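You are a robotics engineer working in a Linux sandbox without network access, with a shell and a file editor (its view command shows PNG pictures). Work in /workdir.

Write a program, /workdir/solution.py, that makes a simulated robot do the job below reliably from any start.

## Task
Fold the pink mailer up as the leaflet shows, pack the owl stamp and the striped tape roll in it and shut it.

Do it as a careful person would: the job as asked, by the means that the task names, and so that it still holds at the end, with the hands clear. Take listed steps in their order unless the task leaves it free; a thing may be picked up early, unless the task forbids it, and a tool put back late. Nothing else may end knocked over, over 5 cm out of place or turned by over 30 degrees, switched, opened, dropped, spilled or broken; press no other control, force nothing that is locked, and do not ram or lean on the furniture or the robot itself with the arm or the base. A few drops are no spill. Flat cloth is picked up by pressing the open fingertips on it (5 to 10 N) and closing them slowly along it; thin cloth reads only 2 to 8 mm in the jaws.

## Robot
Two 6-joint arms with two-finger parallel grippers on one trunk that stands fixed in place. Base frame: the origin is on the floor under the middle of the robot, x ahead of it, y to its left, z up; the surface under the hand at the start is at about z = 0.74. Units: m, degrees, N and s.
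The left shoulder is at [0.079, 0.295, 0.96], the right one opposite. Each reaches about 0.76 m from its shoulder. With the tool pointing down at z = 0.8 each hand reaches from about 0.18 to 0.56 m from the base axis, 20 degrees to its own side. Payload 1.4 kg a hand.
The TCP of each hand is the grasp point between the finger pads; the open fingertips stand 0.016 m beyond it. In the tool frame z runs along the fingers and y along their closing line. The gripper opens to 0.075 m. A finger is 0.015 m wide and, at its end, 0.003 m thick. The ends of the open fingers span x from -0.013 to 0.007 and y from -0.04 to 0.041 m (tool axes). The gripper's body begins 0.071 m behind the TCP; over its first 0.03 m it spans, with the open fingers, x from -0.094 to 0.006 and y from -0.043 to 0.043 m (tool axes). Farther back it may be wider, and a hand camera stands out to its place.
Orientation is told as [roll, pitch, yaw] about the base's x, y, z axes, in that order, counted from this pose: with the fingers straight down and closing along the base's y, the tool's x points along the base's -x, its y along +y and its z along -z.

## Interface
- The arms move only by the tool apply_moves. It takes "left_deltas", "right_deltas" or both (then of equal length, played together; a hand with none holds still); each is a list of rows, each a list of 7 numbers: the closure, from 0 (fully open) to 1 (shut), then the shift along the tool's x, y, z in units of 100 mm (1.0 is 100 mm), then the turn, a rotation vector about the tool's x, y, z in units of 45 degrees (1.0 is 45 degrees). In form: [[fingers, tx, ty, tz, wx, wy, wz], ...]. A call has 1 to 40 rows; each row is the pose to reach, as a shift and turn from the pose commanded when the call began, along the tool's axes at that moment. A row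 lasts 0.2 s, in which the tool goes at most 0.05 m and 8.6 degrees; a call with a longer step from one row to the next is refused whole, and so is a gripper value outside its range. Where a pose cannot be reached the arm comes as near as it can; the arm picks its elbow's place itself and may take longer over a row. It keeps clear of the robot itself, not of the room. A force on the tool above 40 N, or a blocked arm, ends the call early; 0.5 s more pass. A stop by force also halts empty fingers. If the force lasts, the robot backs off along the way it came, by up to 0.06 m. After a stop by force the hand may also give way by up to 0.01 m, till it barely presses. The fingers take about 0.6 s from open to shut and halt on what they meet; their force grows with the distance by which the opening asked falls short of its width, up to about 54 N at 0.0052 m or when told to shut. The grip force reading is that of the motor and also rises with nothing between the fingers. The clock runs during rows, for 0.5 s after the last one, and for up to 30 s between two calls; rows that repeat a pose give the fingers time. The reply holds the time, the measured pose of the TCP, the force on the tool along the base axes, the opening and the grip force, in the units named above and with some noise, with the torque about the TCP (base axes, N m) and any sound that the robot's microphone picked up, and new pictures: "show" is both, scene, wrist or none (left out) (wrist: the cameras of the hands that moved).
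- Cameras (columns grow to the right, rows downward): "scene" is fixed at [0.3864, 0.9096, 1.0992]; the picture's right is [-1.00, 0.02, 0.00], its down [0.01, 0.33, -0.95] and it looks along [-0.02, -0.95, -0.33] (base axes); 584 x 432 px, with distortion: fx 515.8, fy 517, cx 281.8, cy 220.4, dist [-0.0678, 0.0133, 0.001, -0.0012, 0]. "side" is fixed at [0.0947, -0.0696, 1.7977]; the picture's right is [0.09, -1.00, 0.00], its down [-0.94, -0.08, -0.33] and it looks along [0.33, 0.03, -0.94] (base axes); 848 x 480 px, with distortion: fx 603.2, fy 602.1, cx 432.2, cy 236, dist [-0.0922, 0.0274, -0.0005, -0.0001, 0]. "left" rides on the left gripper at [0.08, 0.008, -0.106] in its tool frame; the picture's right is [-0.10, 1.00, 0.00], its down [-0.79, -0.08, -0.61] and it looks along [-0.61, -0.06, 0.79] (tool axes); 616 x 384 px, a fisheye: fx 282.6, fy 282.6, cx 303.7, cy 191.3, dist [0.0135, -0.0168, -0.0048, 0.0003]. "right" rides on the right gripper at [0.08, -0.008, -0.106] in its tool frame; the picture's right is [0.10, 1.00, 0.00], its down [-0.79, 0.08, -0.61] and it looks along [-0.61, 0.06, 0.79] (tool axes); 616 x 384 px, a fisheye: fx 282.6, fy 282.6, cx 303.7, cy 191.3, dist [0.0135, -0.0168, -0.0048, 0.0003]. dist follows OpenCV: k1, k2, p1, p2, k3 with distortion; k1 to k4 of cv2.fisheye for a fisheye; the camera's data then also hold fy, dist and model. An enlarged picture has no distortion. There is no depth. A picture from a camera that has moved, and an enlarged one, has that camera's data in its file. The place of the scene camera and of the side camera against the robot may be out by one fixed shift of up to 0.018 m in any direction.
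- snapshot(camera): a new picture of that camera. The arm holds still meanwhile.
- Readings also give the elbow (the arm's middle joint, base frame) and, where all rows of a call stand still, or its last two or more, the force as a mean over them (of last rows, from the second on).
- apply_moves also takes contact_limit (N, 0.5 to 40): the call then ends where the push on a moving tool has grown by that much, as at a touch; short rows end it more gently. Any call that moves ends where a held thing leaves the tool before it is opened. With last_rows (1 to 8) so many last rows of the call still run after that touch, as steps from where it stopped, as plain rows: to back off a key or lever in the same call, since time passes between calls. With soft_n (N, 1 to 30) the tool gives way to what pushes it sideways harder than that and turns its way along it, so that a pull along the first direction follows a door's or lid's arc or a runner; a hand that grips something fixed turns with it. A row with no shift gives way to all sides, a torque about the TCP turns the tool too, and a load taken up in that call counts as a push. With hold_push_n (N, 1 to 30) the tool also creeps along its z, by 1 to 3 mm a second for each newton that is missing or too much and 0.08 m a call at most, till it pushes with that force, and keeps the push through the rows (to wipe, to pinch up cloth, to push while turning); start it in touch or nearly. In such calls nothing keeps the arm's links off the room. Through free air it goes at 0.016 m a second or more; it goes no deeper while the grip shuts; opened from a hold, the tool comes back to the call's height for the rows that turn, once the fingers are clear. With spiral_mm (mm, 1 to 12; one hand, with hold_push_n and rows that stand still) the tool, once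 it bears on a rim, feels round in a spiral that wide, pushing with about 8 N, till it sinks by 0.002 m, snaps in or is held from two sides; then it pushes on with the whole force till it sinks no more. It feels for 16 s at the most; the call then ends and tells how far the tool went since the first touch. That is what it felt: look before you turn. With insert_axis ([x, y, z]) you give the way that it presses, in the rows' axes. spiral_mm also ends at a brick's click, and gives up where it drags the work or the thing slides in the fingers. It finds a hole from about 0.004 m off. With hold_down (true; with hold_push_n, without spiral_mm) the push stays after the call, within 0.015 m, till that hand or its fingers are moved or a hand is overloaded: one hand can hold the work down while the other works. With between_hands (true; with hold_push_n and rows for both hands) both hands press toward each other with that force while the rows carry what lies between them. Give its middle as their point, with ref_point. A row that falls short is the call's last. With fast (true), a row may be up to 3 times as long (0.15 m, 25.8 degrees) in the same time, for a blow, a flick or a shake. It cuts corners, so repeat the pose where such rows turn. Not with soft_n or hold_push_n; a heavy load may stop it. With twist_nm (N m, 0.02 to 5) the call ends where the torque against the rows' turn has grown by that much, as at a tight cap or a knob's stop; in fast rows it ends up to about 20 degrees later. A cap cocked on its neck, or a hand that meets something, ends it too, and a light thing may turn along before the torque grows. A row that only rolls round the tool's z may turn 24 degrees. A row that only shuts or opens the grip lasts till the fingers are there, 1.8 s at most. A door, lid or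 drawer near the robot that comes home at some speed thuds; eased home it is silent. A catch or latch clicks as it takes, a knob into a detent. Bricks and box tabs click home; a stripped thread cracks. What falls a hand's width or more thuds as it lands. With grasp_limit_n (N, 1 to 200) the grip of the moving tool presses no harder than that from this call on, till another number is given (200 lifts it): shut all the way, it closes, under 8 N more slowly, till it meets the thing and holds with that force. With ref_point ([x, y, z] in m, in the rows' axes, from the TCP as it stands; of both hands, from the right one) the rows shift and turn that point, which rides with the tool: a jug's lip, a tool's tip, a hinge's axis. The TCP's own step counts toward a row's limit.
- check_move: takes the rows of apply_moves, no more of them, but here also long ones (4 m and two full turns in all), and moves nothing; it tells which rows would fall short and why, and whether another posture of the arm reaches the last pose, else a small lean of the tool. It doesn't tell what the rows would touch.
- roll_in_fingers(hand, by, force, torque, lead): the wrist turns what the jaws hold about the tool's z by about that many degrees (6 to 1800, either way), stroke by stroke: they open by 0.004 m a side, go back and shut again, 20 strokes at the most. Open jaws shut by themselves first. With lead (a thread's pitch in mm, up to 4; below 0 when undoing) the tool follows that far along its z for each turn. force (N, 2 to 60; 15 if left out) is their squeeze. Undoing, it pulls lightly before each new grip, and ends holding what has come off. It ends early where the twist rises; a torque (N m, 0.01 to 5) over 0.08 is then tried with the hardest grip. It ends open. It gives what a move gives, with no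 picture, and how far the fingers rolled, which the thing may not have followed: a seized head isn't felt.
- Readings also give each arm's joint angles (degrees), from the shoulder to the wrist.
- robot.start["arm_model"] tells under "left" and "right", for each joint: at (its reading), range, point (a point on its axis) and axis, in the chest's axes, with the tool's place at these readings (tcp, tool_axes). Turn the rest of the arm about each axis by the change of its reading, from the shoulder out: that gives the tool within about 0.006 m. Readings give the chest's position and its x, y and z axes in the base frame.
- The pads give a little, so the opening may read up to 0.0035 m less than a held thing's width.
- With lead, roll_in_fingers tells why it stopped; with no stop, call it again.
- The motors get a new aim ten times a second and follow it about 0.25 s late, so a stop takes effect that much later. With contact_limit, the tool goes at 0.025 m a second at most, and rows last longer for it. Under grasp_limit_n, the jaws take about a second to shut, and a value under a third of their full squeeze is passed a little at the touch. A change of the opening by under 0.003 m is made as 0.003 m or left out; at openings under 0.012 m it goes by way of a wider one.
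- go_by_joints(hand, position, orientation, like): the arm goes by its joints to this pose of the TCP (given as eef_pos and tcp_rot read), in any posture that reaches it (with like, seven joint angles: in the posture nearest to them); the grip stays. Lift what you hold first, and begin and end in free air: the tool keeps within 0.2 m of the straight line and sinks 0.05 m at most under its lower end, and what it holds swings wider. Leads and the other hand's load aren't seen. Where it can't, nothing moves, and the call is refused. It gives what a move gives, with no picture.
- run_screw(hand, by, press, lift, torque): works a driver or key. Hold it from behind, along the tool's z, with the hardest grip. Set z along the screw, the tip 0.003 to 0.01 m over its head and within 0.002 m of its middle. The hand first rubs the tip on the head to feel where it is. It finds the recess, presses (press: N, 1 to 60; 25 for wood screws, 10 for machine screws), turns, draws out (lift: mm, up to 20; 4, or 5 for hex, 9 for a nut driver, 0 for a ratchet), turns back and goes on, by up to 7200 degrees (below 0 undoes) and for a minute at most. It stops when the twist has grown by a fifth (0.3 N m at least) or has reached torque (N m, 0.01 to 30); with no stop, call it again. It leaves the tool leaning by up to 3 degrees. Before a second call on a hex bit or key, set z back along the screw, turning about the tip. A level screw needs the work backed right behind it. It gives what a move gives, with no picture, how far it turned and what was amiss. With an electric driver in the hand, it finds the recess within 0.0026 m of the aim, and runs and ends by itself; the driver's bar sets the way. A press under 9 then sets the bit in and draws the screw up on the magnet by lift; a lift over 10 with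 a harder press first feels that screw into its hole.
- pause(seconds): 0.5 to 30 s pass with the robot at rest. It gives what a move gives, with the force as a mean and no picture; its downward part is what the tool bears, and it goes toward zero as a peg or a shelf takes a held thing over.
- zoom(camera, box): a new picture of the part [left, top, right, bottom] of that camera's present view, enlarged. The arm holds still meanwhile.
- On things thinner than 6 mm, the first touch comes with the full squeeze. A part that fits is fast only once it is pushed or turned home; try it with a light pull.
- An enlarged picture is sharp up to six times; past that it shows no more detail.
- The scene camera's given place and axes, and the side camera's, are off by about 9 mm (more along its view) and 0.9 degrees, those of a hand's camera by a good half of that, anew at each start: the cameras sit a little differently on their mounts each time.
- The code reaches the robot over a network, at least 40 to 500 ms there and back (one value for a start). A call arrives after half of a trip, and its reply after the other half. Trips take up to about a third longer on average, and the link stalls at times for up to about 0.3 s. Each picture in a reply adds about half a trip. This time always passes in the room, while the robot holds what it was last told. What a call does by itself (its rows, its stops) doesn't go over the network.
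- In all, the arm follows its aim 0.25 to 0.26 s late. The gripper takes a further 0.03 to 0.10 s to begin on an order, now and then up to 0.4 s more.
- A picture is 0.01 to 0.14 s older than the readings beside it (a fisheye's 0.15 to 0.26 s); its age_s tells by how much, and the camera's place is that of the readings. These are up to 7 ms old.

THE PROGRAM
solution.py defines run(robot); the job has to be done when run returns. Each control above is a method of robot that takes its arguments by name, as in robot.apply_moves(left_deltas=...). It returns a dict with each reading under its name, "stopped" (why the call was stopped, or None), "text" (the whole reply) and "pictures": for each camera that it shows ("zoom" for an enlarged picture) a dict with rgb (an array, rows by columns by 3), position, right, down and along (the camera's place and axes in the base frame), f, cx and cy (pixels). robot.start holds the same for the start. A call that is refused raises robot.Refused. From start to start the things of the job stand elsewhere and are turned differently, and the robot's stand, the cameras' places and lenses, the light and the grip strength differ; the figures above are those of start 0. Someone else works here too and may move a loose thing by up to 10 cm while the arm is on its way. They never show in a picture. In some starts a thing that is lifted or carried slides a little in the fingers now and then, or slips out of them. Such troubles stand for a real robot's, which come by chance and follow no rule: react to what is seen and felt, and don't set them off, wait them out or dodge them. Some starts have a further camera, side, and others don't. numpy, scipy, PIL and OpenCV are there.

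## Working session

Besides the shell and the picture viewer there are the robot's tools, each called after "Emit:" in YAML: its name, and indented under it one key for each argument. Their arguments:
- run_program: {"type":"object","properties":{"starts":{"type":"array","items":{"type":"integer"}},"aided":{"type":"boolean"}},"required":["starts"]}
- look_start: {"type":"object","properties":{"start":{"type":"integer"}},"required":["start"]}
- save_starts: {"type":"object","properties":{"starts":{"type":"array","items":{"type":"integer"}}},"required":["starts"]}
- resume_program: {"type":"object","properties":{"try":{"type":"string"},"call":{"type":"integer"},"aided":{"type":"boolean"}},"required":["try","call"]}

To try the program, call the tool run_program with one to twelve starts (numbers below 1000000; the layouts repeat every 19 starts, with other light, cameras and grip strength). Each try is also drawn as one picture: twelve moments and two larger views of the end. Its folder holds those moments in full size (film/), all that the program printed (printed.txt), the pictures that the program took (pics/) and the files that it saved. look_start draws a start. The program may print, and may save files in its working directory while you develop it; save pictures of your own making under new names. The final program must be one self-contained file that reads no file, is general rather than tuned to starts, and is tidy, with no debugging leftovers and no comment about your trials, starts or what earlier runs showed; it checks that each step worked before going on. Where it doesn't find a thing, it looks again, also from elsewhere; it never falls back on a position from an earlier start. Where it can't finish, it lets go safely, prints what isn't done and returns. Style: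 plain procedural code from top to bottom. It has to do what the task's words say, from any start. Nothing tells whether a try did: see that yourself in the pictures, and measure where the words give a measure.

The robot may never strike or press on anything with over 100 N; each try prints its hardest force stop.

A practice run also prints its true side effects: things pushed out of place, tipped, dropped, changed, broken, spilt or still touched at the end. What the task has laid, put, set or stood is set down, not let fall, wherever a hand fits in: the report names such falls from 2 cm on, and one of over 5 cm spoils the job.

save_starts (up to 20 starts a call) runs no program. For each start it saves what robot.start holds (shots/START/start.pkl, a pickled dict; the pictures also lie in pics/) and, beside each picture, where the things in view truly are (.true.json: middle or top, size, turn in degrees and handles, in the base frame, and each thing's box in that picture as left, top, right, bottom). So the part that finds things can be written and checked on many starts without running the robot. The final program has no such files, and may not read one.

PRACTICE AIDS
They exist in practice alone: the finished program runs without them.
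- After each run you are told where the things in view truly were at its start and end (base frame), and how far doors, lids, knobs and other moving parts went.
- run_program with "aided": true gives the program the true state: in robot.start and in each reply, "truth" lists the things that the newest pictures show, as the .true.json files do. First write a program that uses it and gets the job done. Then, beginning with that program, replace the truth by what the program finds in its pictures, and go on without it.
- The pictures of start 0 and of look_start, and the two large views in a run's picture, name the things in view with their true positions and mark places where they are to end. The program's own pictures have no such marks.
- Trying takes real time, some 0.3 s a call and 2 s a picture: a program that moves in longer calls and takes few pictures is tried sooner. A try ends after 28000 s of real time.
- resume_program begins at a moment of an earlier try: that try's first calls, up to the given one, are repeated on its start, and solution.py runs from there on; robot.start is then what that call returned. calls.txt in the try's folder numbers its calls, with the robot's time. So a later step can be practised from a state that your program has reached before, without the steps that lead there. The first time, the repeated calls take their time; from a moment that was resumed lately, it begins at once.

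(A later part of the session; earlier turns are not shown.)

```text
truly, at the start (base frame, m): pink mailer middle [0.441, 0.221, 0.741], turned -114.0 degrees; owl stamp middle [0.562, -0.188, 0.753], turned 65.0 degrees; pink mailer inside top [0.445, 0.22, 0.743], turned -114.0 degrees; striped tape roll middle [0.491, -0.146, 0.753], turned -120.0 degrees; pink mailer right front ear middle [0.324, 0.155, 0.741], turned to -0.0 degrees (shut 90.0, open 0.0); pink mailer front wall middle [0.366, 0.254, 0.741], turned to 0.0 degrees (shut 90.0, open 0.0); pink mailer right outer wall middle [0.393, 0.111, 0.741], turned to -0.0 degrees (shut 90.0, open 0.0); pink mailer right wall top middle [0.379, 0.079, 0.741], turned to -0.0 degrees (shut 90.0, open 0.0); pink mailer right inner wall middle [0.366, 0.048, 0.741], turned to -0.0 degrees (shut 90.0, open 0.0); pink mailer right back ear middle [0.473, 0.09, 0.741], turned to 0.0 degrees (shut 90.0, open 0.0); pink mailer back wall middle [0.518, 0.188, 0.741], turned to -0.0 degrees (shut 90.0, open 0.0); pink mailer left front ear middle [0.41, 0.353, 0.741], turned to -0.0 degrees (shut 90.0, open 0.0); pink mailer left outer wall middle [0.489, 0.331, 0.741], turned to -0.0 degrees (shut 90.0, open 0.0); pink mailer left back ear middle [0.559, 0.287, 0.741], turned to 0.0 degrees (shut 90.0, open 0.0); pink mailer left wall top middle [0.503, 0.363, 0.741], turned to -0.0 degrees (shut 90.0, open 0.0); pink mailer right lid wing middle [0.552, 0.064, 0.741], turned to 0.0 degrees (shut 90.0, open 0.0)
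truly, at the end (base frame, m): pink mailer middle [0.304, -0.379, 1.136], turned -154.0 degrees; owl stamp middle [0.257, -0.368, 1.134], turned 123.0 degrees; pink mailer inside top [0.305, -0.381, 1.14], turned -154.0 degrees; striped tape roll middle [0.318, -0.355, 1.134], turned -90.0 degrees; pink mailer back wall middle [0.324, -0.398, 1.195], turned to 80.4 degrees (shut 90.0, open 0.0); pink mailer front wall middle [0.275, -0.322, 1.127], turned to 80.4 degrees (shut 90.0, open 0.0); pink mailer left inner wall middle [0.372, -0.324, 1.149], turned to 104.7 degrees (shut 90.0, open 0.0); pink mailer left outer wall middle [0.378, -0.322, 1.146], turned to 89.7 degrees (shut 90.0, open 0.0); pink mailer left front ear middle [0.36, -0.3, 1.127], turned to 89.9 degrees (shut 90.0, open 0.0); pink mailer left wall top middle [0.371, -0.304, 1.172], turned to 74.4 degrees (shut 90.0, open 0.0); pink mailer right inner wall middle [0.227, -0.393, 1.177], turned to 104.5 degrees (shut 90.0, open 0.0); pink mailer right outer wall middle [0.221, -0.397, 1.177], turned to 89.7 degrees (shut 90.0, open 0.0); pink mailer right back ear middle [0.239, -0.418, 1.198], turned to 89.9 degrees (shut 90.0, open 0.0); pink mailer right wall top middle [0.219, -0.376, 1.201], turned to 74.6 degrees (shut 90.0, open 0.0); pink mailer lid middle [0.32, -0.36, 1.266], turned to -2.0 degrees (shut 90.0, open 0.0); pink mailer left lid wing middle [0.409, -0.318, 1.249], turned to 0.1 degrees (shut 90.0, open 0.0)
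truly, parts that move: pink mailer right front ear turns from 90 (shut) to 0 (open) degrees: -0 at the start, -38 to 172 on the way, 89.9 at the end; pink mailer front wall turns from 90 (shut) to 0 (open) degrees: 0 at the start, 0 to 149.3 on the way, 80.4 at the end; pink mailer right outer wall turns from 90 (shut) to 0 (open) degrees: -0 at the start, -0.2 to 90.5 on the way, 89.7 at the end; pink mailer right wall top turns from 90 (shut) to 0 (open) degrees: -0 at the start, -0.3 to 99.3 on the way, 74.6 at the end; pink mailer right inner wall turns from 90 (shut) to 0 (open) degrees: -0 at the start, -0.2 to 109.3 on the way, 104.5 at the end; pink mailer right back ear turns from 90 (shut) to 0 (open) degrees: 0 at the start, 0 to 171.8 on the way, 89.9 at the end; pink mailer back wall turns from 90 (shut) to 0 (open) degrees: -0 at the start, -0.2 to 89.4 on the way, 80.4 at the end; pink mailer left front ear turns from 90 (shut) to 0 (open) degrees: -0 at the start, -38 to 172 on the way, 89.9 at the end
Trying again to pack the stamp and the tape: the tape roll does not lie in the mailer
Stopped: the mailer is not to be seen. Still to do: pack the stamp and the tape, shut the lid.

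start 129: the program ran to its end; ended at 1839 s after 895 calls; force stops 0; side effects: none; picture: runs/069_start129/film.png
truly, at the start (base frame, m): pink mailer middle [0.494, 0.222, 0.741], turned -68.0 degrees; owl stamp middle [0.476, -0.126, 0.753], turned -59.0 degrees; pink mailer inside top [0.498, 0.223, 0.743], turned -68.0 degrees; striped tape roll middle [0.55, -0.089, 0.753], turned 116.0 degrees; pink mailer left inner wall middle [0.422, 0.396, 0.741], turned to -0.0 degrees (shut 90.0, open 0.0); pink mailer right front ear middle [0.46, 0.091, 0.741], turned to -0.0 degrees (shut 90.0, open 0.0); order tray middle [0.512, -0.108, 0.744], turned -64.0 degrees; pink mailer left wall top middle [0.435, 0.365, 0.741], turned to -0.0 degrees (shut 90.0, open 0.0); pink mailer left front ear middle [0.377, 0.29, 0.741], turned to -0.0 degrees (shut 90.0, open 0.0); pink mailer left outer wall middle [0.448, 0.333, 0.741], turned to -0.0 degrees (shut 90.0, open 0.0); pink mailer front wall middle [0.417, 0.19, 0.741], turned to 0.0 degrees (shut 90.0, open 0.0); pink mailer right inner wall middle [0.566, 0.047, 0.741], turned to -0.0 degrees (shut 90.0, open 0.0); pink mailer right wall top middle [0.553, 0.079, 0.741], turned to -0.0 degrees (shut 90.0, open 0.0); pink mailer right outer wall middle [0.54, 0.111, 0.741], turned to -0.0 degrees (shut 90.0, open 0.0); pink mailer left back ear middle [0.528, 0.352, 0.741], turned to 0.0 degrees (shut 90.0, open 0.0)
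truly, at the end (base frame, m): pink mailer middle [0.384, 0.138, 0.741], turned -69.0 degrees; owl stamp middle [0.398, 0.104, 0.752], turned 23.0 degrees; pink mailer inside top [0.388, 0.139, 0.743], turned -69.0 degrees; striped tape roll middle [0.378, 0.157, 0.752], turned -179.0 degrees; pink mailer left wall top middle [0.354, 0.217, 0.804], turned to 92.7 degrees (shut 90.0, open 0.0); pink mailer left outer wall middle [0.352, 0.22, 0.773], turned to 89.6 degrees (shut 90.0, open 0.0); pink mailer left lid wing middle [0.359, 0.208, 0.779], turned to 94.1 degrees (shut 90.0, open 0.0); pink mailer left inner wall middle [0.355, 0.213, 0.774], turned to 86.7 degrees (shut 90.0, open 0.0); pink mailer lid middle [0.385, 0.138, 0.802], turned to 91.5 degrees (shut 90.0, open 0.0)
truly, parts that move: pink mailer left inner wall turns from 90 (shut) to 0 (open) degrees: -0 at the start, -0.3 to 105.1 on the way, 86.7 at the end; pink mailer right front ear turns from 90 (shut) to 0 (open) degrees: -0 at the start, -24.2 to 172 on the way, 89.5 at the end; pink mailer left wall top turns from 90 (shut) to 0 (open) degrees: -0 at the start, -0.6 to 94.8 on the way, 92.7 at the end; pink mailer left front ear turns from 90 (shut) to 0 (open) degrees: -0 at the start, -24.2 to 172 on the way, 89.5 at the end; pink mailer left outer wall turns from 90 (shut) to 0 (open) degrees: -0 at the start, -0.2 to 90.6 on the way, 89.6 at the end; pink mailer front wall turns from 90 (shut) to 0 (open) degrees: 0 at the start, 0 to 145.1 on the way, 89.2 at the end; pink mailer right inner wall turns from 90 (shut) to 0 (open) degrees: -0 at the start, -0 to 103.7 on the way, 86.5 at the end; pink mailer right wall top turns from 90 (shut) to 0 (open) degrees: -0 at the start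, -0.6 to 99.3 on the way, 92.8 at the end

start 130: the program ran to its end; ended at 2059 s after 1197 calls; force stops 0; side effects: none; picture: runs/069_start130/film.png
truly, at the start (base frame, m): pink mailer middle [0.31, 0.209, 0.741], turned -97.0 degrees; owl stamp middle [0.403, -0.103, 0.753], turned -65.0 degrees; pink mailer inside top [0.314, 0.209, 0.743], turned -97.0 degrees; striped tape roll middle [0.48, -0.075, 0.753], turned 110.0 degrees; pink mailer right inner wall middle [0.288, 0.022, 0.741], turned to -0.0 degrees (shut 90.0, open 0.0); order tray middle [0.44, -0.089, 0.744], turned -70.0 degrees; pink mailer right wall top middle [0.292, 0.056, 0.741], turned to -0.0 degrees (shut 90.0, open 0.0); pink mailer back wall middle [0.393, 0.199, 0.741], turned to -0.0 degrees (shut 90.0, open 0.0); pink mailer front wall middle [0.228, 0.219, 0.741], turned to 0.0 degrees (shut 90.0, open 0.0); pink mailer right outer wall middle [0.296, 0.09, 0.741], turned to -0.0 degrees (shut 90.0, open 0.0); pink mailer left outer wall middle [0.325, 0.328, 0.741], turned to -0.0 degrees (shut 90.0, open 0.0); pink mailer left back ear middle [0.404, 0.306, 0.741], turned to 0.0 degrees (shut 90.0, open 0.0); pink mailer right back ear middle [0.379, 0.093, 0.741], turned to 0.0 degrees (shut 90.0, open 0.0); pink mailer left front ear middle [0.242, 0.326, 0.741], turned to -0.0 degrees (shut 90.0, open 0.0); pink mailer lid middle [0.474, 0.19, 0.741], turned to -0.0 degrees (shut 90.0, open 0.0); pink mailer left wall top middle [0.329, 0.363, 0.741], turned to -0.0 degrees (shut 90.0, open 0.0)
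truly, at the end (base frame, m): pink mailer middle [0.54, 0.128, 0.741], turned -88.0 degrees; owl stamp middle [0.52, 0.172, 0.752], turned 4.0 degrees; pink mailer inside top [0.544, 0.129, 0.743], turned -88.0 degrees; striped tape roll middle [0.515, 0.101, 0.752], turned 59.0 degrees; pink mailer tuck flap middle [0.482, 0.126, 0.856], turned to 48.0 degrees (shut 90.0, open 0.0); pink mailer left lid wing middle [0.534, 0.205, 0.815], turned to 92.0 degrees (shut 90.0, open 0.0)
truly, parts that move: pink mailer right inner wall turns from 90 (shut) to 0 (open) degrees: -0 at the start, -0.1 to 110.1 on the way, 97.7 at the end; pink mailer right wall top turns from 90 (shut) to 0 (open) degrees: -0 at the start, -0.7 to 99.1 on the way, 81.6 at the end; pink mailer back wall turns from 90 (shut) to 0 (open) degrees: -0 at the start, -0.2 to 91.2 on the way, 91 at the end; pink mailer front wall turns from 90 (shut) to 0 (open) degrees: 0 at the start, 0 to 147.7 on the way, 90.7 at the end; pink mailer right outer wall turns from 90 (shut) to 0 (open) degrees: -0 at the start, -0.2 to 90.4 on the way, 89.6 at the end; pink mailer left outer wall turns from 90 (shut) to 0 (open) degrees: -0 at the start, -0.2 to 90.5 on the way, 89.6 at the end; pink mailer left back ear turns from 90 (shut) to 0 (open) degrees: 0 at the start, 0 to 161 on the way, 89.4 at the end; pink mailer right back ear turns from 90 (shut) to 0 (open) degrees: 0 at the start, 0 to 171.7 on the way, 89.5 at the end
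Trying again to shut the lid: a move was cut short: stopped in row 4 (right hand): the arm was blocked; the commanded pose is now the measured one
Stopped: could not shut the lid. Still to do: shut the lid.

start 131: the program ran to its end; ended at 1678 s after 916 calls; force stops 0; side effects: none; picture: runs/069_start131/film.png
truly, at the start (base frame, m): pink mailer middle [0.25, 0.225, 0.741], turned -73.0 degrees; owl stamp middle [0.287, -0.067, 0.753], turned -93.0 degrees; pink mailer inside top [0.253, 0.226, 0.743], turned -73.0 degrees; striped tape roll middle [0.368, -0.078, 0.753], turned 82.0 degrees; pink mailer back wall middle [0.329, 0.25, 0.741], turned to -0.0 degrees (shut 90.0, open 0.0); pink mailer left back ear middle [0.295, 0.352, 0.741], turned to 0.0 degrees (shut 90.0, open 0.0); pink mailer left outer wall middle [0.214, 0.339, 0.741], turned to -0.0 degrees (shut 90.0, open 0.0); pink mailer left wall top middle [0.203, 0.373, 0.741], turned to -0.0 degrees (shut 90.0, open 0.0); pink mailer left front ear middle [0.14, 0.303, 0.741], turned to -0.0 degrees (shut 90.0, open 0.0); pink mailer front wall middle [0.171, 0.2, 0.741], turned to 0.0 degrees (shut 90.0, open 0.0); pink mailer left lid wing middle [0.376, 0.369, 0.741], turned to 0.0 degrees (shut 90.0, open 0.0); pink mailer lid middle [0.407, 0.274, 0.741], turned to -0.0 degrees (shut 90.0, open 0.0); pink mailer left inner wall middle [0.193, 0.405, 0.741], turned to -0.0 degrees (shut 90.0, open 0.0); pink mailer right back ear middle [0.36, 0.147, 0.741], turned to 0.0 degrees (shut 90.0, open 0.0); pink mailer right outer wall middle [0.285, 0.11, 0.741], turned to -0.0 degrees (shut 90.0, open 0.0); pink mailer right lid wing middle [0.436, 0.179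, 0.741], turned to 0.0 degrees (shut 90.0, open 0.0)
truly, at the end (base frame, m): pink mailer middle [0.375, 0.129, 0.741], turned -86.0 degrees; owl stamp middle [0.377, 0.105, 0.752], turned -86.0 degrees; pink mailer inside top [0.379, 0.129, 0.743], turned -86.0 degrees; striped tape roll middle [0.373, 0.153, 0.752], turned 159.0 degrees; pink mailer left wall top middle [0.369, 0.214, 0.804], turned to 94.0 degrees (shut 90.0, open 0.0); pink mailer left outer wall middle [0.369, 0.217, 0.773], turned to 89.6 degrees (shut 90.0, open 0.0); pink mailer left lid wing middle [0.371, 0.205, 0.779], turned to 92.7 degrees (shut 90.0, open 0.0); pink mailer left inner wall middle [0.37, 0.21, 0.773], turned to 85.4 degrees (shut 90.0, open 0.0)
truly, parts that move: pink mailer back wall turns from 90 (shut) to 0 (open) degrees: -0 at the start, -0.2 to 91.2 on the way, 91.2 at the end; pink mailer left back ear turns from 90 (shut) to 0 (open) degrees: 0 at the start, 0 to 161.2 on the way, 89.4 at the end; pink mailer left outer wall turns from 90 (shut) to 0 (open) degrees: -0 at the start, -0.2 to 90.5 on the way, 89.6 at the end; pink mailer left wall top turns from 90 (shut) to 0 (open) degrees: -0 at the start, -0.6 to 99.2 on the way, 94 at the end; pink mailer left front ear turns from 90 (shut) to 0 (open) degrees: -0 at the start, -52.3 to 172 on the way, 89.4 at the end; pink mailer front wall turns from 90 (shut) to 0 (open) degrees: 0 at the start, 0 to 153.2 on the way, 89.2 at the end; pink mailer left lid wing turns from 90 (shut) to 0 (open) degrees: 0 at the start, 0 to 172 on the way, 92.7 at the end; pink mailer lid turns from 90 (shut) to 0 (open) degrees: -0 at the start, -4.4 to 91.5 on the way, 91.4 at the end
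Trying again to pack the stamp and the tape: the mailer is not where it was

start 132: the program ran to its end; ended at 1743 s after 977 calls; force stops 0; side effects: none; picture: runs/069_start132/film.png
truly, at the start (base frame, m): pink mailer middle [0.471, 0.236, 0.741], turned -57.0 degrees; owl stamp middle [0.473, -0.136, 0.753], turned -156.0 degrees; pink mailer inside top [0.475, 0.238, 0.743], turned -57.0 degrees; striped tape roll middle [0.5, -0.213, 0.753], turned 19.0 degrees; pink mailer left front ear middle [0.344, 0.281, 0.741], turned to -0.0 degrees (shut 90.0, open 0.0); pink mailer front wall middle [0.402, 0.19, 0.741], turned to 0.0 degrees (shut 90.0, open 0.0); pink mailer left outer wall middle [0.405, 0.336, 0.741], turned to -0.0 degrees (shut 90.0, open 0.0); pink mailer left wall top middle [0.386, 0.365, 0.741], turned to -0.0 degrees (shut 90.0, open 0.0); pink mailer left inner wall middle [0.367, 0.393, 0.741], turned to -0.0 degrees (shut 90.0, open 0.0); pink mailer right front ear middle [0.462, 0.101, 0.741], turned to -0.0 degrees (shut 90.0, open 0.0); pink mailer left back ear middle [0.48, 0.37, 0.741], turned to 0.0 degrees (shut 90.0, open 0.0); pink mailer back wall middle [0.541, 0.281, 0.741], turned to -0.0 degrees (shut 90.0, open 0.0); pink mailer right outer wall middle [0.537, 0.135, 0.741], turned to -0.0 degrees (shut 90.0, open 0.0); pink mailer right wall top middle [0.556, 0.106, 0.741], turned to -0.0 degrees (shut 90.0, open 0.0); pink mailer right back ear middle [0.598, 0.191, 0.741], turned to 0.0 degrees (shut 90.0, open 0.0); order tray middle [0.486, -0.173, 0.744], turned -161.0 degrees
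truly, at the end (base frame, m): pink mailer middle [0.382, 0.065, 0.741], turned -64.0 degrees; striped tape roll middle [0.372, 0.09, 0.752], turned 71.0 degrees; pink mailer left wall top middle [0.345, 0.142, 0.805], turned to 85.5 degrees (shut 90.0, open 0.0)
truly, parts that move: pink mailer left front ear turns from 90 (shut) to 0 (open) degrees: -0 at the start, -28.5 to 172 on the way, 89.4 at the end; pink mailer front wall turns from 90 (shut) to 0 (open) degrees: 0 at the start, 0 to 147.4 on the way, 89.2 at the end; pink mailer left outer wall turns from 90 (shut) to 0 (open) degrees: -0 at the start, -0.2 to 90.5 on the way, 89.6 at the end; pink mailer left wall top turns from 90 (shut) to 0 (open) degrees: -0 at the start, -0.6 to 98.7 on the way, 85.5 at the end; pink mailer left inner wall turns from 90 (shut) to 0 (open) degrees: -0 at the start, -0.2 to 110 on the way, 93.8 at the end; pink mailer right front ear turns from 90 (shut) to 0 (open) degrees: -0 at the start, -28.5 to 172 on the way, 89.5 at the end; pink mailer left back ear turns from 90 (shut) to 0 (open) degrees: 0 at the start, 0 to 165.8 on the way, 89.5 at the end; pink mailer back wall turns from 90 (shut) to 0 (open) degrees: -0 at the start, -0.3 to 91.2 on the way, 91.2 at the end

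start 133: the program ran to its end; ended at 1588 s after 863 calls; force stops 0; side effects: none; picture: runs/069_start133/film.png
truly, at the start (base frame, m): pink mailer middle [0.367, 0.23, 0.741], turned -63.0 degrees; owl stamp middle [0.421, -0.137, 0.753], turned -7.0 degrees; pink mailer inside top [0.37, 0.231, 0.743], turned -63.0 degrees; striped tape roll middle [0.438, -0.057, 0.753], turned 168.0 degrees; pink mailer left outer wall middle [0.313, 0.337, 0.741], turned to -0.0 degrees (shut 90.0, open 0.0); pink mailer front wall middle [0.293, 0.192, 0.741], turned to 0.0 degrees (shut 90.0, open 0.0); pink mailer left front ear middle [0.245, 0.289, 0.741], turned to -0.0 degrees (shut 90.0, open 0.0); pink mailer left wall top middle [0.297, 0.368, 0.741], turned to -0.0 degrees (shut 90.0, open 0.0); pink mailer back wall middle [0.441, 0.267, 0.741], turned to -0.0 degrees (shut 90.0, open 0.0); pink mailer left back ear middle [0.391, 0.362, 0.741], turned to 0.0 degrees (shut 90.0, open 0.0); pink mailer left inner wall middle [0.282, 0.398, 0.741], turned to -0.0 degrees (shut 90.0, open 0.0); pink mailer right outer wall middle [0.421, 0.122, 0.741], turned to -0.0 degrees (shut 90.0, open 0.0); pink mailer right front ear middle [0.343, 0.097, 0.741], turned to -0.0 degrees (shut 90.0, open 0.0); pink mailer right back ear middle [0.488, 0.17, 0.741], turned to 0.0 degrees (shut 90.0, open 0.0); pink mailer lid middle [0.514, 0.304, 0.741], turned to -0.0 degrees (shut 90.0, open 0.0); pink mailer left lid wing middle [0.468, 0.393, 0.741], turned to 0.0 degrees (shut 90.0, open 0.0)
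truly, at the end (base frame, m): pink mailer middle [0.362, 0.149, 0.741], turned -127.0 degrees; owl stamp middle [0.344, 0.121, 0.752], turned -38.0 degrees; pink mailer inside top [0.365, 0.147, 0.743], turned -127.0 degrees; striped tape roll middle [0.376, 0.168, 0.752], turned 171.0 degrees; pink mailer left wall top middle [0.412, 0.218, 0.804], turned to 90.8 degrees (shut 90.0, open 0.0); pink mailer left lid wing middle [0.408, 0.21, 0.779], turned to 92.7 degrees (shut 90.0, open 0.0); pink mailer left outer wall middle [0.414, 0.221, 0.773], turned to 89.6 degrees (shut 90.0, open 0.0); pink mailer left inner wall middle [0.41, 0.215, 0.774], turned to 88.6 degrees (shut 90.0, open 0.0); pink mailer lid middle [0.362, 0.149, 0.802], turned to 91.5 degrees (shut 90.0, open 0.0); pink mailer front wall middle [0.32, 0.18, 0.773], turned to 89.2 degrees (shut 90.0, open 0.0); pink mailer tuck flap middle [0.322, 0.179, 0.772], turned to 88.1 degrees (shut 90.0, open 0.0)
truly, parts that move: pink mailer left outer wall turns from 90 (shut) to 0 (open) degrees: -0 at the start, -0.2 to 90.4 on the way, 89.6 at the end; pink mailer front wall turns from 90 (shut) to 0 (open) degrees: 0 at the start, 0 to 149.9 on the way, 89.2 at the end; pink mailer left front ear turns from 90 (shut) to 0 (open) degrees: -0 at the start, -40.5 to 172 on the way, 89.4 at the end; pink mailer left wall top turns from 90 (shut) to 0 (open) degrees: -0 at the start, -0.9 to 99.3 on the way, 90.8 at the end; pink mailer back wall turns from 90 (shut) to 0 (open) degrees: -0 at the start, -0.1 to 91.2 on the way, 91.2 at the end; pink mailer left back ear turns from 90 (shut) to 0 (open) degrees: 0 at the start, 0 to 165.7 on the way, 89.4 at the end; pink mailer left inner wall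 turns from 90 (shut) to 0 (open) degrees: -0 at the start, -0 to 105.5 on the way, 88.6 at the end; pink mailer right outer wall turns from 90 (shut) to 0 (open) degrees: -0 at the start, -0.1 to 90.5 on the way, 89.6 at the end
```

View /workdir/runs/069_start128/film.png

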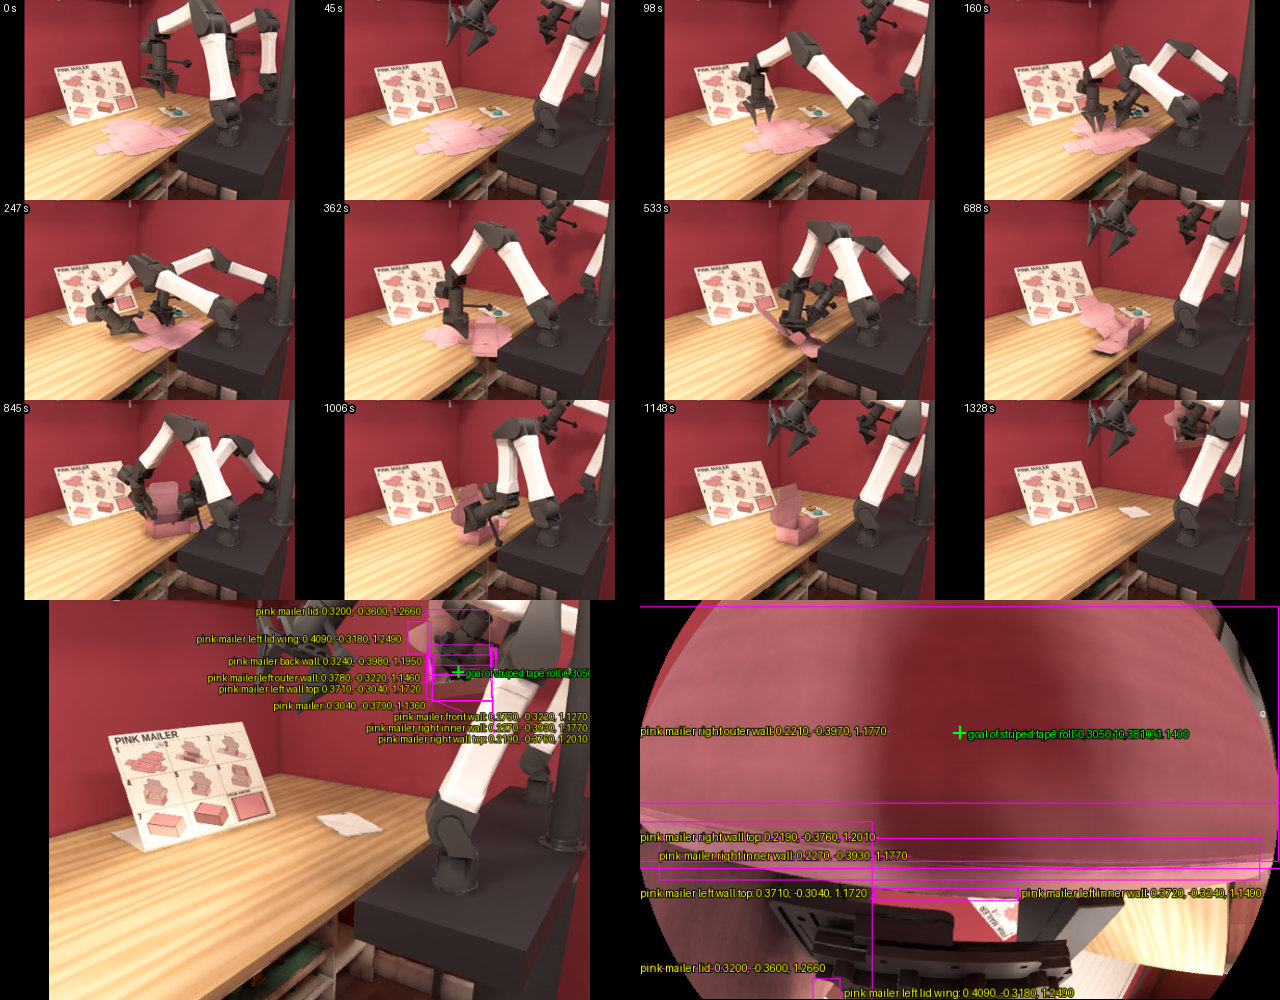

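```bash
cd /workdir/runs/069_start128; tail -62 calls.txt | cut -c1-210; ls pics | tail -40 | tr '\n' ' '
```

```text
632 1189.9 s apply_moves
633 1190.2 s snapshot
634 1192.4 s apply_moves
635 1195.8 s apply_moves
636 1198.7 s apply_moves
637 1208.7 s apply_moves
638 1208.9 s snapshot
639 1210.3 s apply_moves
640 1212.3 s apply_moves
641 1213.9 s apply_moves
642 1216.6 s apply_moves
643 1219.0 s apply_moves
644 1222.7 s apply_moves
645 1223.0 s snapshot
646 1223.3 s zoom
647 1223.7 s zoom
648 1224.1 s snapshot
649 1236.3 s apply_moves
650 1240.7 s apply_moves
651 1241.0 s snapshot
652 1245.7 s apply_moves
653 1245.9 s snapshot
654 1246.3 s snapshot
655 1246.7 s snapshot
656 1247.0 s snapshot
657 1251.7 s apply_moves
658 1252.0 s snapshot
659 1253.9 s apply_moves
660 1255.1 s apply_moves
661 1255.4 s snapshot
662 1257.6 s apply_moves
663 1261.0 s apply_moves
664 1263.9 s apply_moves
665 1273.3 s apply_moves
666 1273.5 s snapshot
667 1274.9 s apply_moves
668 1276.8 s apply_moves
669 1278.4 s apply_moves
670 1281.1 s apply_moves
671 1283.1 s apply_moves
672 1284.5 s apply_moves
673 1288.3 s apply_moves
674 1288.6 s snapshot
675 1288.9 s zoom
676 1289.3 s zoom
677 1289.8 s snapshot
678 1292.5 s go_by_joints
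679 1304.4 s apply_moves
680 1305.4 s go_by_joints
681 1310.0 s apply_moves
682 1310.2 s snapshot
683 1312.0 s apply_moves
684 1312.3 s snapshot
685 1318.5 s apply_moves
686 1318.7 s snapshot
687 1320.4 s apply_moves
688 1323.8 s apply_moves
689 1326.7 s apply_moves
690 1327.0 s snapshot
691 1327.3 s snapshot
692 1327.7 s zoom
693 1328.2 s zoom
702_left.json 702_left.png 705_left.json 705_left.png 707_scene.json 707_scene.png 708_side.json 708_side.png 709_left.json 709_left.png 710_right.json 710_right.png 712_right.json 712_right.png 715_right.json 715_right.png 720_right.json 720_right.png 728_right.json 728_right.png 729_zoom.json 729_zoom.png 730_zoom.json 730_zoom.png 731_left.json 731_left.png 736_left.json 736_left.png 739_left.json 739_left.png 741_left.json 741_left.png 745_left.json 745_left.png 746_right.json 746_right.png 747_zoom.json 747_zoom.png 748_zoom.json 748_zoom.png 
```

```bash
cd /workdir/runs/069_start128; cat /workdir/dev/mont.py | head -30; ls pics | grep png | tail -32 | tr '\n' ' '; python3 - <<'E'
import cv2,numpy as np
names=['712_right','715_right','720_right','728_right','729_zoom','730_zoom','731_left','736_left','739_left']
ims=[cv2.resize(cv2.imread('pics/%s.png'%n),(480,300)) for n in names]
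for im,n in zip(ims,names): cv2.putText(im,n,(5,20),0,0.7,(0,255,0),2)
cv2.imwrite('/workdir/m.png',np.vstack([np.hstack(ims[i:i+3]) for i in (0,3,6)]))
E
```

```text
import cv2,numpy as np,sys,glob
def mont(files,out,cols=3,w=640):
    ims=[]
    for f in files:
        im=cv2.imread(f) if isinstance(f,str) else f
        im=cv2.resize(im,(w,int(w*im.shape[0]/im.shape[1])),interpolation=cv2.INTER_AREA if im.shape[1]>w else cv2.INTER_CUBIC).copy()
        if isinstance(f,str): cv2.putText(im,f.split('/')[-1][:-4],(4,16),0,0.5,(0,255,255),1)
        ims.append(im)
    rows=[]
    for i in range(0,len(ims),cols):
        r=ims[i:i+cols]; H=max(x.shape[0] for x in r)
        r=[np.pad(x,((0,H-x.shape[0]),(0,0),(0,0))) for x in r]
        r+=[np.zeros_like(r[0])]*(cols-len(r)); rows.append(np.hstack(r))
    cv2.imwrite(out,np.vstack(rows))
if __name__=='__main__':
    fs=[]
    for a in sys.argv[3:]: fs+=sorted(glob.glob(a))
    mont(fs,'/workdir/m.png',int(sys.argv[1]),int(sys.argv[2]))
664_right.png 666_left.png 676_left.png 677_zoom.png 678_zoom.png 679_right.png 682_right.png 686_right.png 692_right.png 699_right.png 700_zoom.png 701_zoom.png 702_left.png 705_left.png 707_scene.png 708_side.png 709_left.png 710_right.png 712_right.png 715_right.png 720_right.png 728_right.png 729_zoom.png 730_zoom.png 731_left.png 736_left.png 739_left.png 741_left.png 745_left.png 746_right.png 747_zoom.png 748_zoom.png 
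```

View /workdir/m.png

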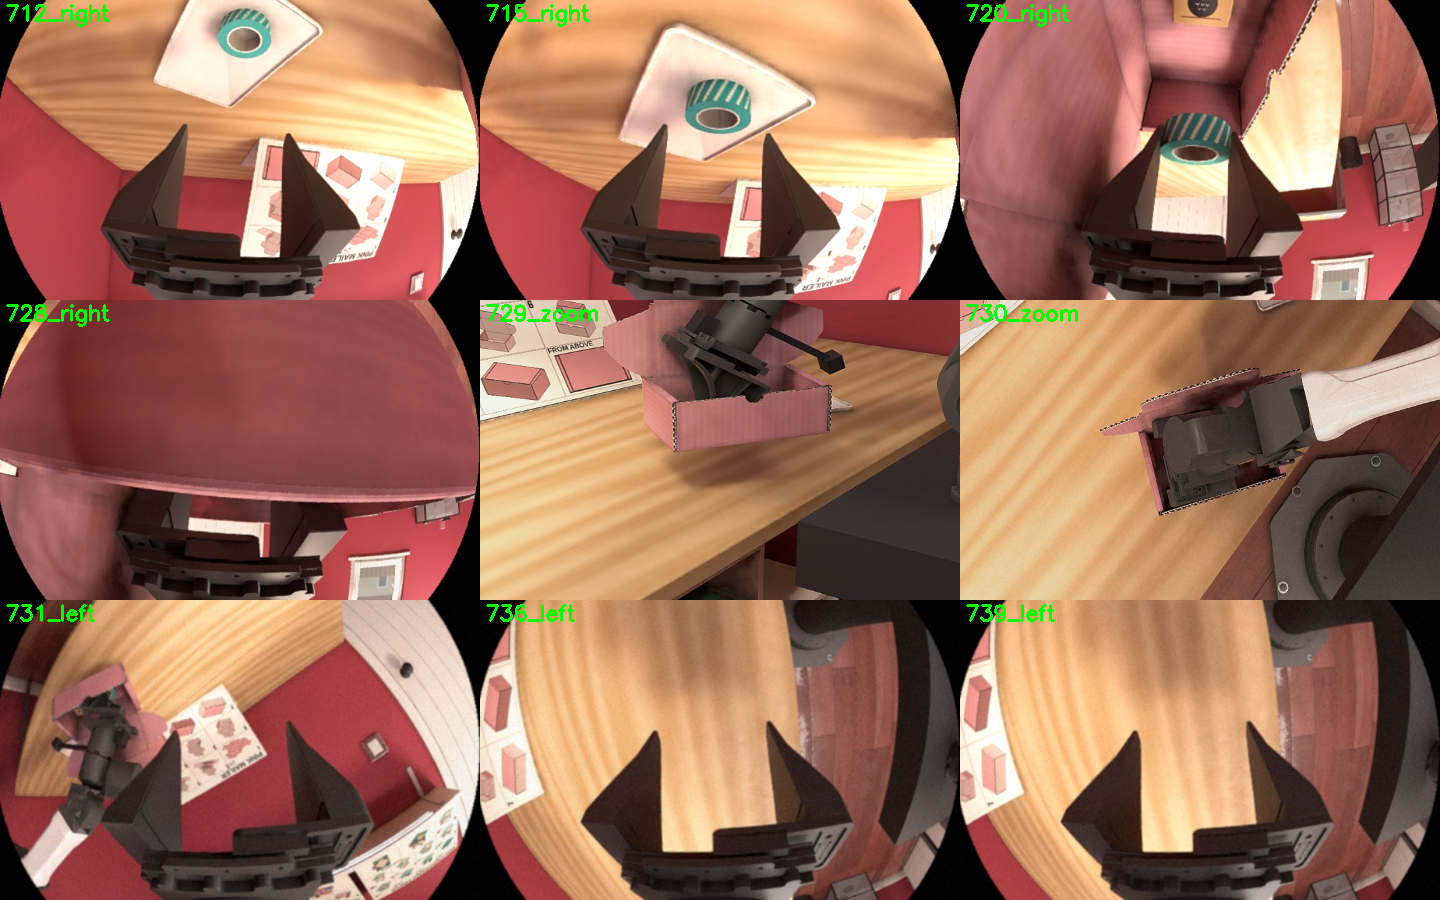

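```bash
cd /workdir/dev/p; grep -n "def shut_lid" -B75 -A75 ops.py | sed -n 1,175p | cut -d- -f2- | cut -c1-190; cat rs.py; cat dbg.py | head -60
```

```text
def bend_tuck():
    choices = list(product((-0.05, -0.03, 0, 0.03, 0.05), (1, -1), range(-90, 91, 15), (104, 96, 88)))
    choices = [c for c in choices if abs(c[2]) < 70 or abs(c[0]) > 0.04]
    o, _ = plan(lambda: [(options(bend_ways, choices, card_but(['tuck flap']), most=300, least=0.006), None)])
    S.folds = ['lid']
    h, ways = approach(o)
    settle(h, ways[1], 0.002)
    follow(0.005, rest=1, **{h: ways[2:4]})
    line('clamped', h, TIP)  #D
    follow(0.004, 3, **{h: ways[4:14]})
    line('turned', h, ways[13].point)  #D
    note(S.robot.pause(seconds=30))
    line('waited', h, ways[13].point)  #D
    follow(0.006, 4, **{h: ways[14:]})
    expect('tuck flap', kept(o.choice[-1]), 6)
    expect('lid', S.angles['lid'] + 1, 3)
    loosen(0.01, 2)
    check(h, *S.folds)


def on_lid(lid, tuck, name, v):
    """A point on the outside of the lid or of the tuck flap, with the lid this far over from upright."""
    M = folded('back wall', S.angles['back wall']) @ folded('lid', lid + 90 - S.angles['back wall'])
    return apply(M if name == 'lid' else M @ folded(name, tuck), v * V)


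# Stages of shutting: the lid's lean, the tuck flap's fold and the push down.
SHUT = [(7, 62, 1), (11, 78, 1.5), (15, 94, 2.5), (16, 106, 3), (17, 117, 3.5), (19, 128, 4), (28, 128, 4), (37, 128, 4.5), (46, 127, 4.5),
        (54, 124, 5), (61, 119, 5), (68, 114, 5.5), (75, 107, 5.5)]
LID_TOP = 0.066
LID_SPOT = 0.1835


def close_ways(at, sign, lean):
    """One fingertip presses the tuck flap down; the other meets the lid, and both pinch them into a roof and lead it in."""
    upright, ways = frame(rot(V, lean) @ -UP, sign * U), []
    rear = np.sign(upright[:, 1] @ V)
    lid, tuck = S.angles['lid'] + S.angles['back wall'] - 90, S.angles['tuck flap']

    def tips(place, tilt, gap, down, finger):
        return way(place + at * U, rot(U, tilt) @ upright, grip_for(gap), [corner(upright, -UP)[0], finger * gap / 2, 0.016], -down * UP)

    for a, t, down in [(lid, tuck, 0)] + [(max(a, lid + 3), max(t, tuck + 8) if a < 20 else t, down) for a, t, down in SHUT]:
        front = np.maximum(on_lid(a, t, 'tuck flap', 0.2495), [-1, -0.045, 0.069])
        span = on_lid(a, t, 'lid', LID_SPOT) - front
        tilt, gap = np.degrees(np.arctan2(span @ UP, span @ V)), np.linalg.norm(span) + 0.012 * ramp(t, 105, 80)
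        ways.append(tips(front, max(tilt, -14), min(0.075, gap), down, -rear))
    for a, share in ((77, 0.8), (82, 0.4), (87, 0.1), (90, 0)):
        ways.append(tips(on_lid(a, 0, 'lid', LID_SPOT), tilt * share, 0.057, 6, rear))
    return [shifted(ways[0], 0.035 * UP), shifted(ways[0], 0.008 * UP), *ways], abs(lean) * 1e-4


def close_lid():
    o, _ = plan(lambda: [(options(close_ways, product((-0.015, 0, 0.015), (1, -1), range(-30, 31, 15)), card_but(carried('lid') + ['front wall'])), None)])
    h, ways = approach(o)
    settle(h, ways[1], 0.002)
    track(h, ways[2:], 0.004)
    S.trim[h] *= 0
    follow(rest=2, **{h: pushing(ways[-1], -10 * UP)})
    line('pressed', h, ways[-1].point)  #D
    follow(0.01, **{h: [pushing(ways[-1], NO_FORCE), shifted(ways[-1], 0.06 * UP)]})
    return h


def press_lid():
    """Presses the lid near its tuck flap; tells with which hand, and whether it was felt to lie level with the walls."""
    spot = on_lid(S.angles['lid'] + S.angles['back wall'] - 90, 0, 'lid', 0.198) * [1, 1, 0] + (LID_TOP - CARD) * UP
    o, _ = plan(lambda: [(options(press_ways, product([spot], [U], [0.5], (1, -1), LEANS, [13]), card_but(carried('lid'))), None)])
    hold(o)
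    level = in_box(o.hand, o.ways[1].point)[2] < LID_TOP + 0.001
    let_go(o.hand)
    return o.hand, level


512:def shut_lid():
    S.folds = ['lid'] + WINGS * int(S.angles['lid'] < 30)
    h, level = press_lid() if S.angles['lid'] > 78 else (close_lid(), False)
    expect('lid', 90, 3)
    expect('tuck flap', 89, 2)
    loosen(0.01, 2)
    check(h, 'lid')
    S.shut = level and S.angles['lid'] > 78
# usage: rs.py RUN call [setting ...] -> builds solution.py for a resume at the mark at that call (no call: lists the marks)
import sys,pickle,glob,zlib,base64,subprocess
a=sys.argv[1:]; d=sorted(glob.glob('/workdir/runs/'+a[0]+'*'))[-1]; marks=pickle.load(open(d+'/marks.pkl','rb'))
if len(a)<2: print(d,{c:m[0] for c,m in marks.items()}); sys.exit()
subprocess.run(['./mk.sh',*a[2:]],cwd='/workdir/dev/p',check=True)
open('/workdir/solution.py','a').write('SAVED=%r\nSAVED_CALL=%s\n'%(base64.b64encode(zlib.compress(pickle.dumps(marks[int(a[1])]))),a[1])); print(d.split('/')[-1],'call',a[1],marks[int(a[1])][0])


# ---------------------------------------------------------------- DEBUG
import pickle, time, base64, zlib
np.set_printoptions(formatter={'all':lambda x:'%g'%x},linewidth=250)
class D: said={}; marks={}; log={}; truth={}; calls=0; scan=''; troubles=0; pics=True; quiet=True
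_note=note
import builtins
def print(*a,**k):
    if globals().get('TOFILE'):
        with open('log.txt','a') as f: builtins.print(*a,**k,file=f)
        if not str(a[0]).startswith(('END','Stopped','Trying')): return
    builtins.print(*a,**k)
def note(r):
    _note(r); D.calls+=1
    for t in r.get('truth') or []: D.truth[t['name']]=t
    if 'pictures' in r and r['pictures']:
        with open('log.pkl','ab') as f: pickle.dump({D.calls:dict(r={**r,'pictures':{k:{**p,'rgb':cv2.imencode('.png',p['rgb'])[1]} for k,p in r['pictures'].items()}},state=state(),truth=dict(D.truth),last={k:v for k,v in S.last.items() if k not in('pictures','truth')})},f)
    msg=[x for x in r['text'].split('\n') if not re.match(r'(time_s|stops so far|left_|right_|chest|(left|right) joints allow|zoom|picture|a new|the picture)',x)]
    if any(msg) and 'left_eef_pos' in r and not r.get('pictures'): print('   MSG',D.calls,[m[:110] for m in msg])
    return r
def state(): return pickle.dumps({k:v for k,v in vars(S).items() if k not in ('robot','last','fixed','arm','things')})
def dump(): pickle.dump(D.marks,open('marks.pkl','wb'))
def tang(): return {k:D.truth['pink mailer '+k]['now'] for k in HINGES if 'pink mailer '+k in D.truth}
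def tbox():
    t=D.truth['pink mailer']; return T([*t['centre'][:2],TABLE],rot(UP,t['yaw']))
def short(k): return ''.join(w[0] for w in k.split())
def push(h):
    q=joints(h); M,ax,pt=fk(h,q); dq=np.radians(ik(h,S.command[h])[0]-ik(h,reading(h))[0])
    J=np.cross(ax[0],apply(M[0],TIP)-pt[0]); w=1/np.array([.5,.5,.5,.1,.1,.1])
    return S.box[:3,:3].T@np.linalg.lstsq(J*w[:,None],STIFFNESS*dq*w,rcond=None)[0]
def line(tag,*hp):
    s='%d %s t%.0f'%(D.calls,tag,S.last['time_s'])
    for h,p in zip(hp[::2],hp[1::2]): s+=' %s%s F%s o%.1f g%.0f'%(h[0],np.round(in_box(h,p)*1000,1),np.round(push(h),1),S.last[h+'_opening']*1000,S.last[h+'_grasp_force'])
    if 'pink mailer' in D.truth:
        t=D.truth['pink mailer']; s+=' box %.0f,%.0f,%g,%g'%(t['centre'][0]*1000,t['centre'][1]*1000,t['yaw'],t['tilt'])
    now=tang(); every='MARK' in tag
    print(s,*['%s=%g'%(short(k),a) for k,a in now.items() if (abs(a)>0.9 if every else abs(a-D.said.get(k,0))>0.45)]); D.said.update({k:a for k,a in now.items() if every or abs(a-D.said.get(k,0))>0.45})
def draw(v,k=2):
    im=cv2.resize(v.pic['rgb'][:,:,::-1],None,fx=k,fy=k,interpolation=cv2.INTER_CUBIC); e=visible_edges(v,S.box,S.angles)
    if len(e.at):
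        off,w=match_edges(v,e,3)
        for q,o,ww in zip(e.at,off,w): cv2.circle(im,tuple(((q+0.5)*k-0.5).round().astype(int)),1,(0,255,0) if ww>0 and abs(o)<1.5 else (255,0,0),-1)
    return im
def told(views,lost,folds):
    if D.pics:
        for v in views: cv2.imwrite('v%04d_%s.jpg'%(D.calls,v.name),draw(v,2 if v.name in HANDS else 1))
    ta=tang(); bad=['%s:%.0f/%g'%(short(k),S.angles[k],ta.get(k,-1)) for k in HINGES if k in folds or k in ta and abs(S.angles[k]-ta[k])>3]
    e=np.round((flat_place(S.box)-flat_place(tbox()))*[1000,1000,1]) if 'pink mailer' in D.truth else ''
    line('see %s e%s %s %s'%(' '.join(v.name[0]+v.name[1]*(v.name[0]=='s')+'?'*any(v is x for x in lost)+'%.2f/%.2f'%(v.share,outline_share(v)) for v in views),e,' '.join(bad),np.round([S.seen.get(k,-1) for k in folds]) if folds and hasattr(S,'seen') else ''))
def item_truth(name):
    t=D.truth.get({'tape roll':'striped tape roll'}.get(name,name)); return t and 'T%s %g %g'%(np.round(np.array(t['centre'])*1000),t['yaw'],t['tilt'])
def show_places(): print('   places',*['%s%s'%(k[:4],np.round(p*[1000,1000,1])) for k,p in S.places.items()],'edge %.3f'%S.edge)
def mark(name):
    D.marks[D.calls]=(name,state(),dict(D.truth),{k:v for k,v in S.last.items() if k not in('pictures','truth')},S.arm,{k:{**p,'rgb':np.zeros((*p['rgb'].shape[:2],0),np.uint8)} for k,p in S.fixed.items()})
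    line('== MARK '+name+' cpu%.0f'%time.process_time()); dump()
    if name==globals().get('STOP') : raise Stop()
class Stop(Exception): pass
def inject(where,first):
    key=(where,len(S.locked))
```

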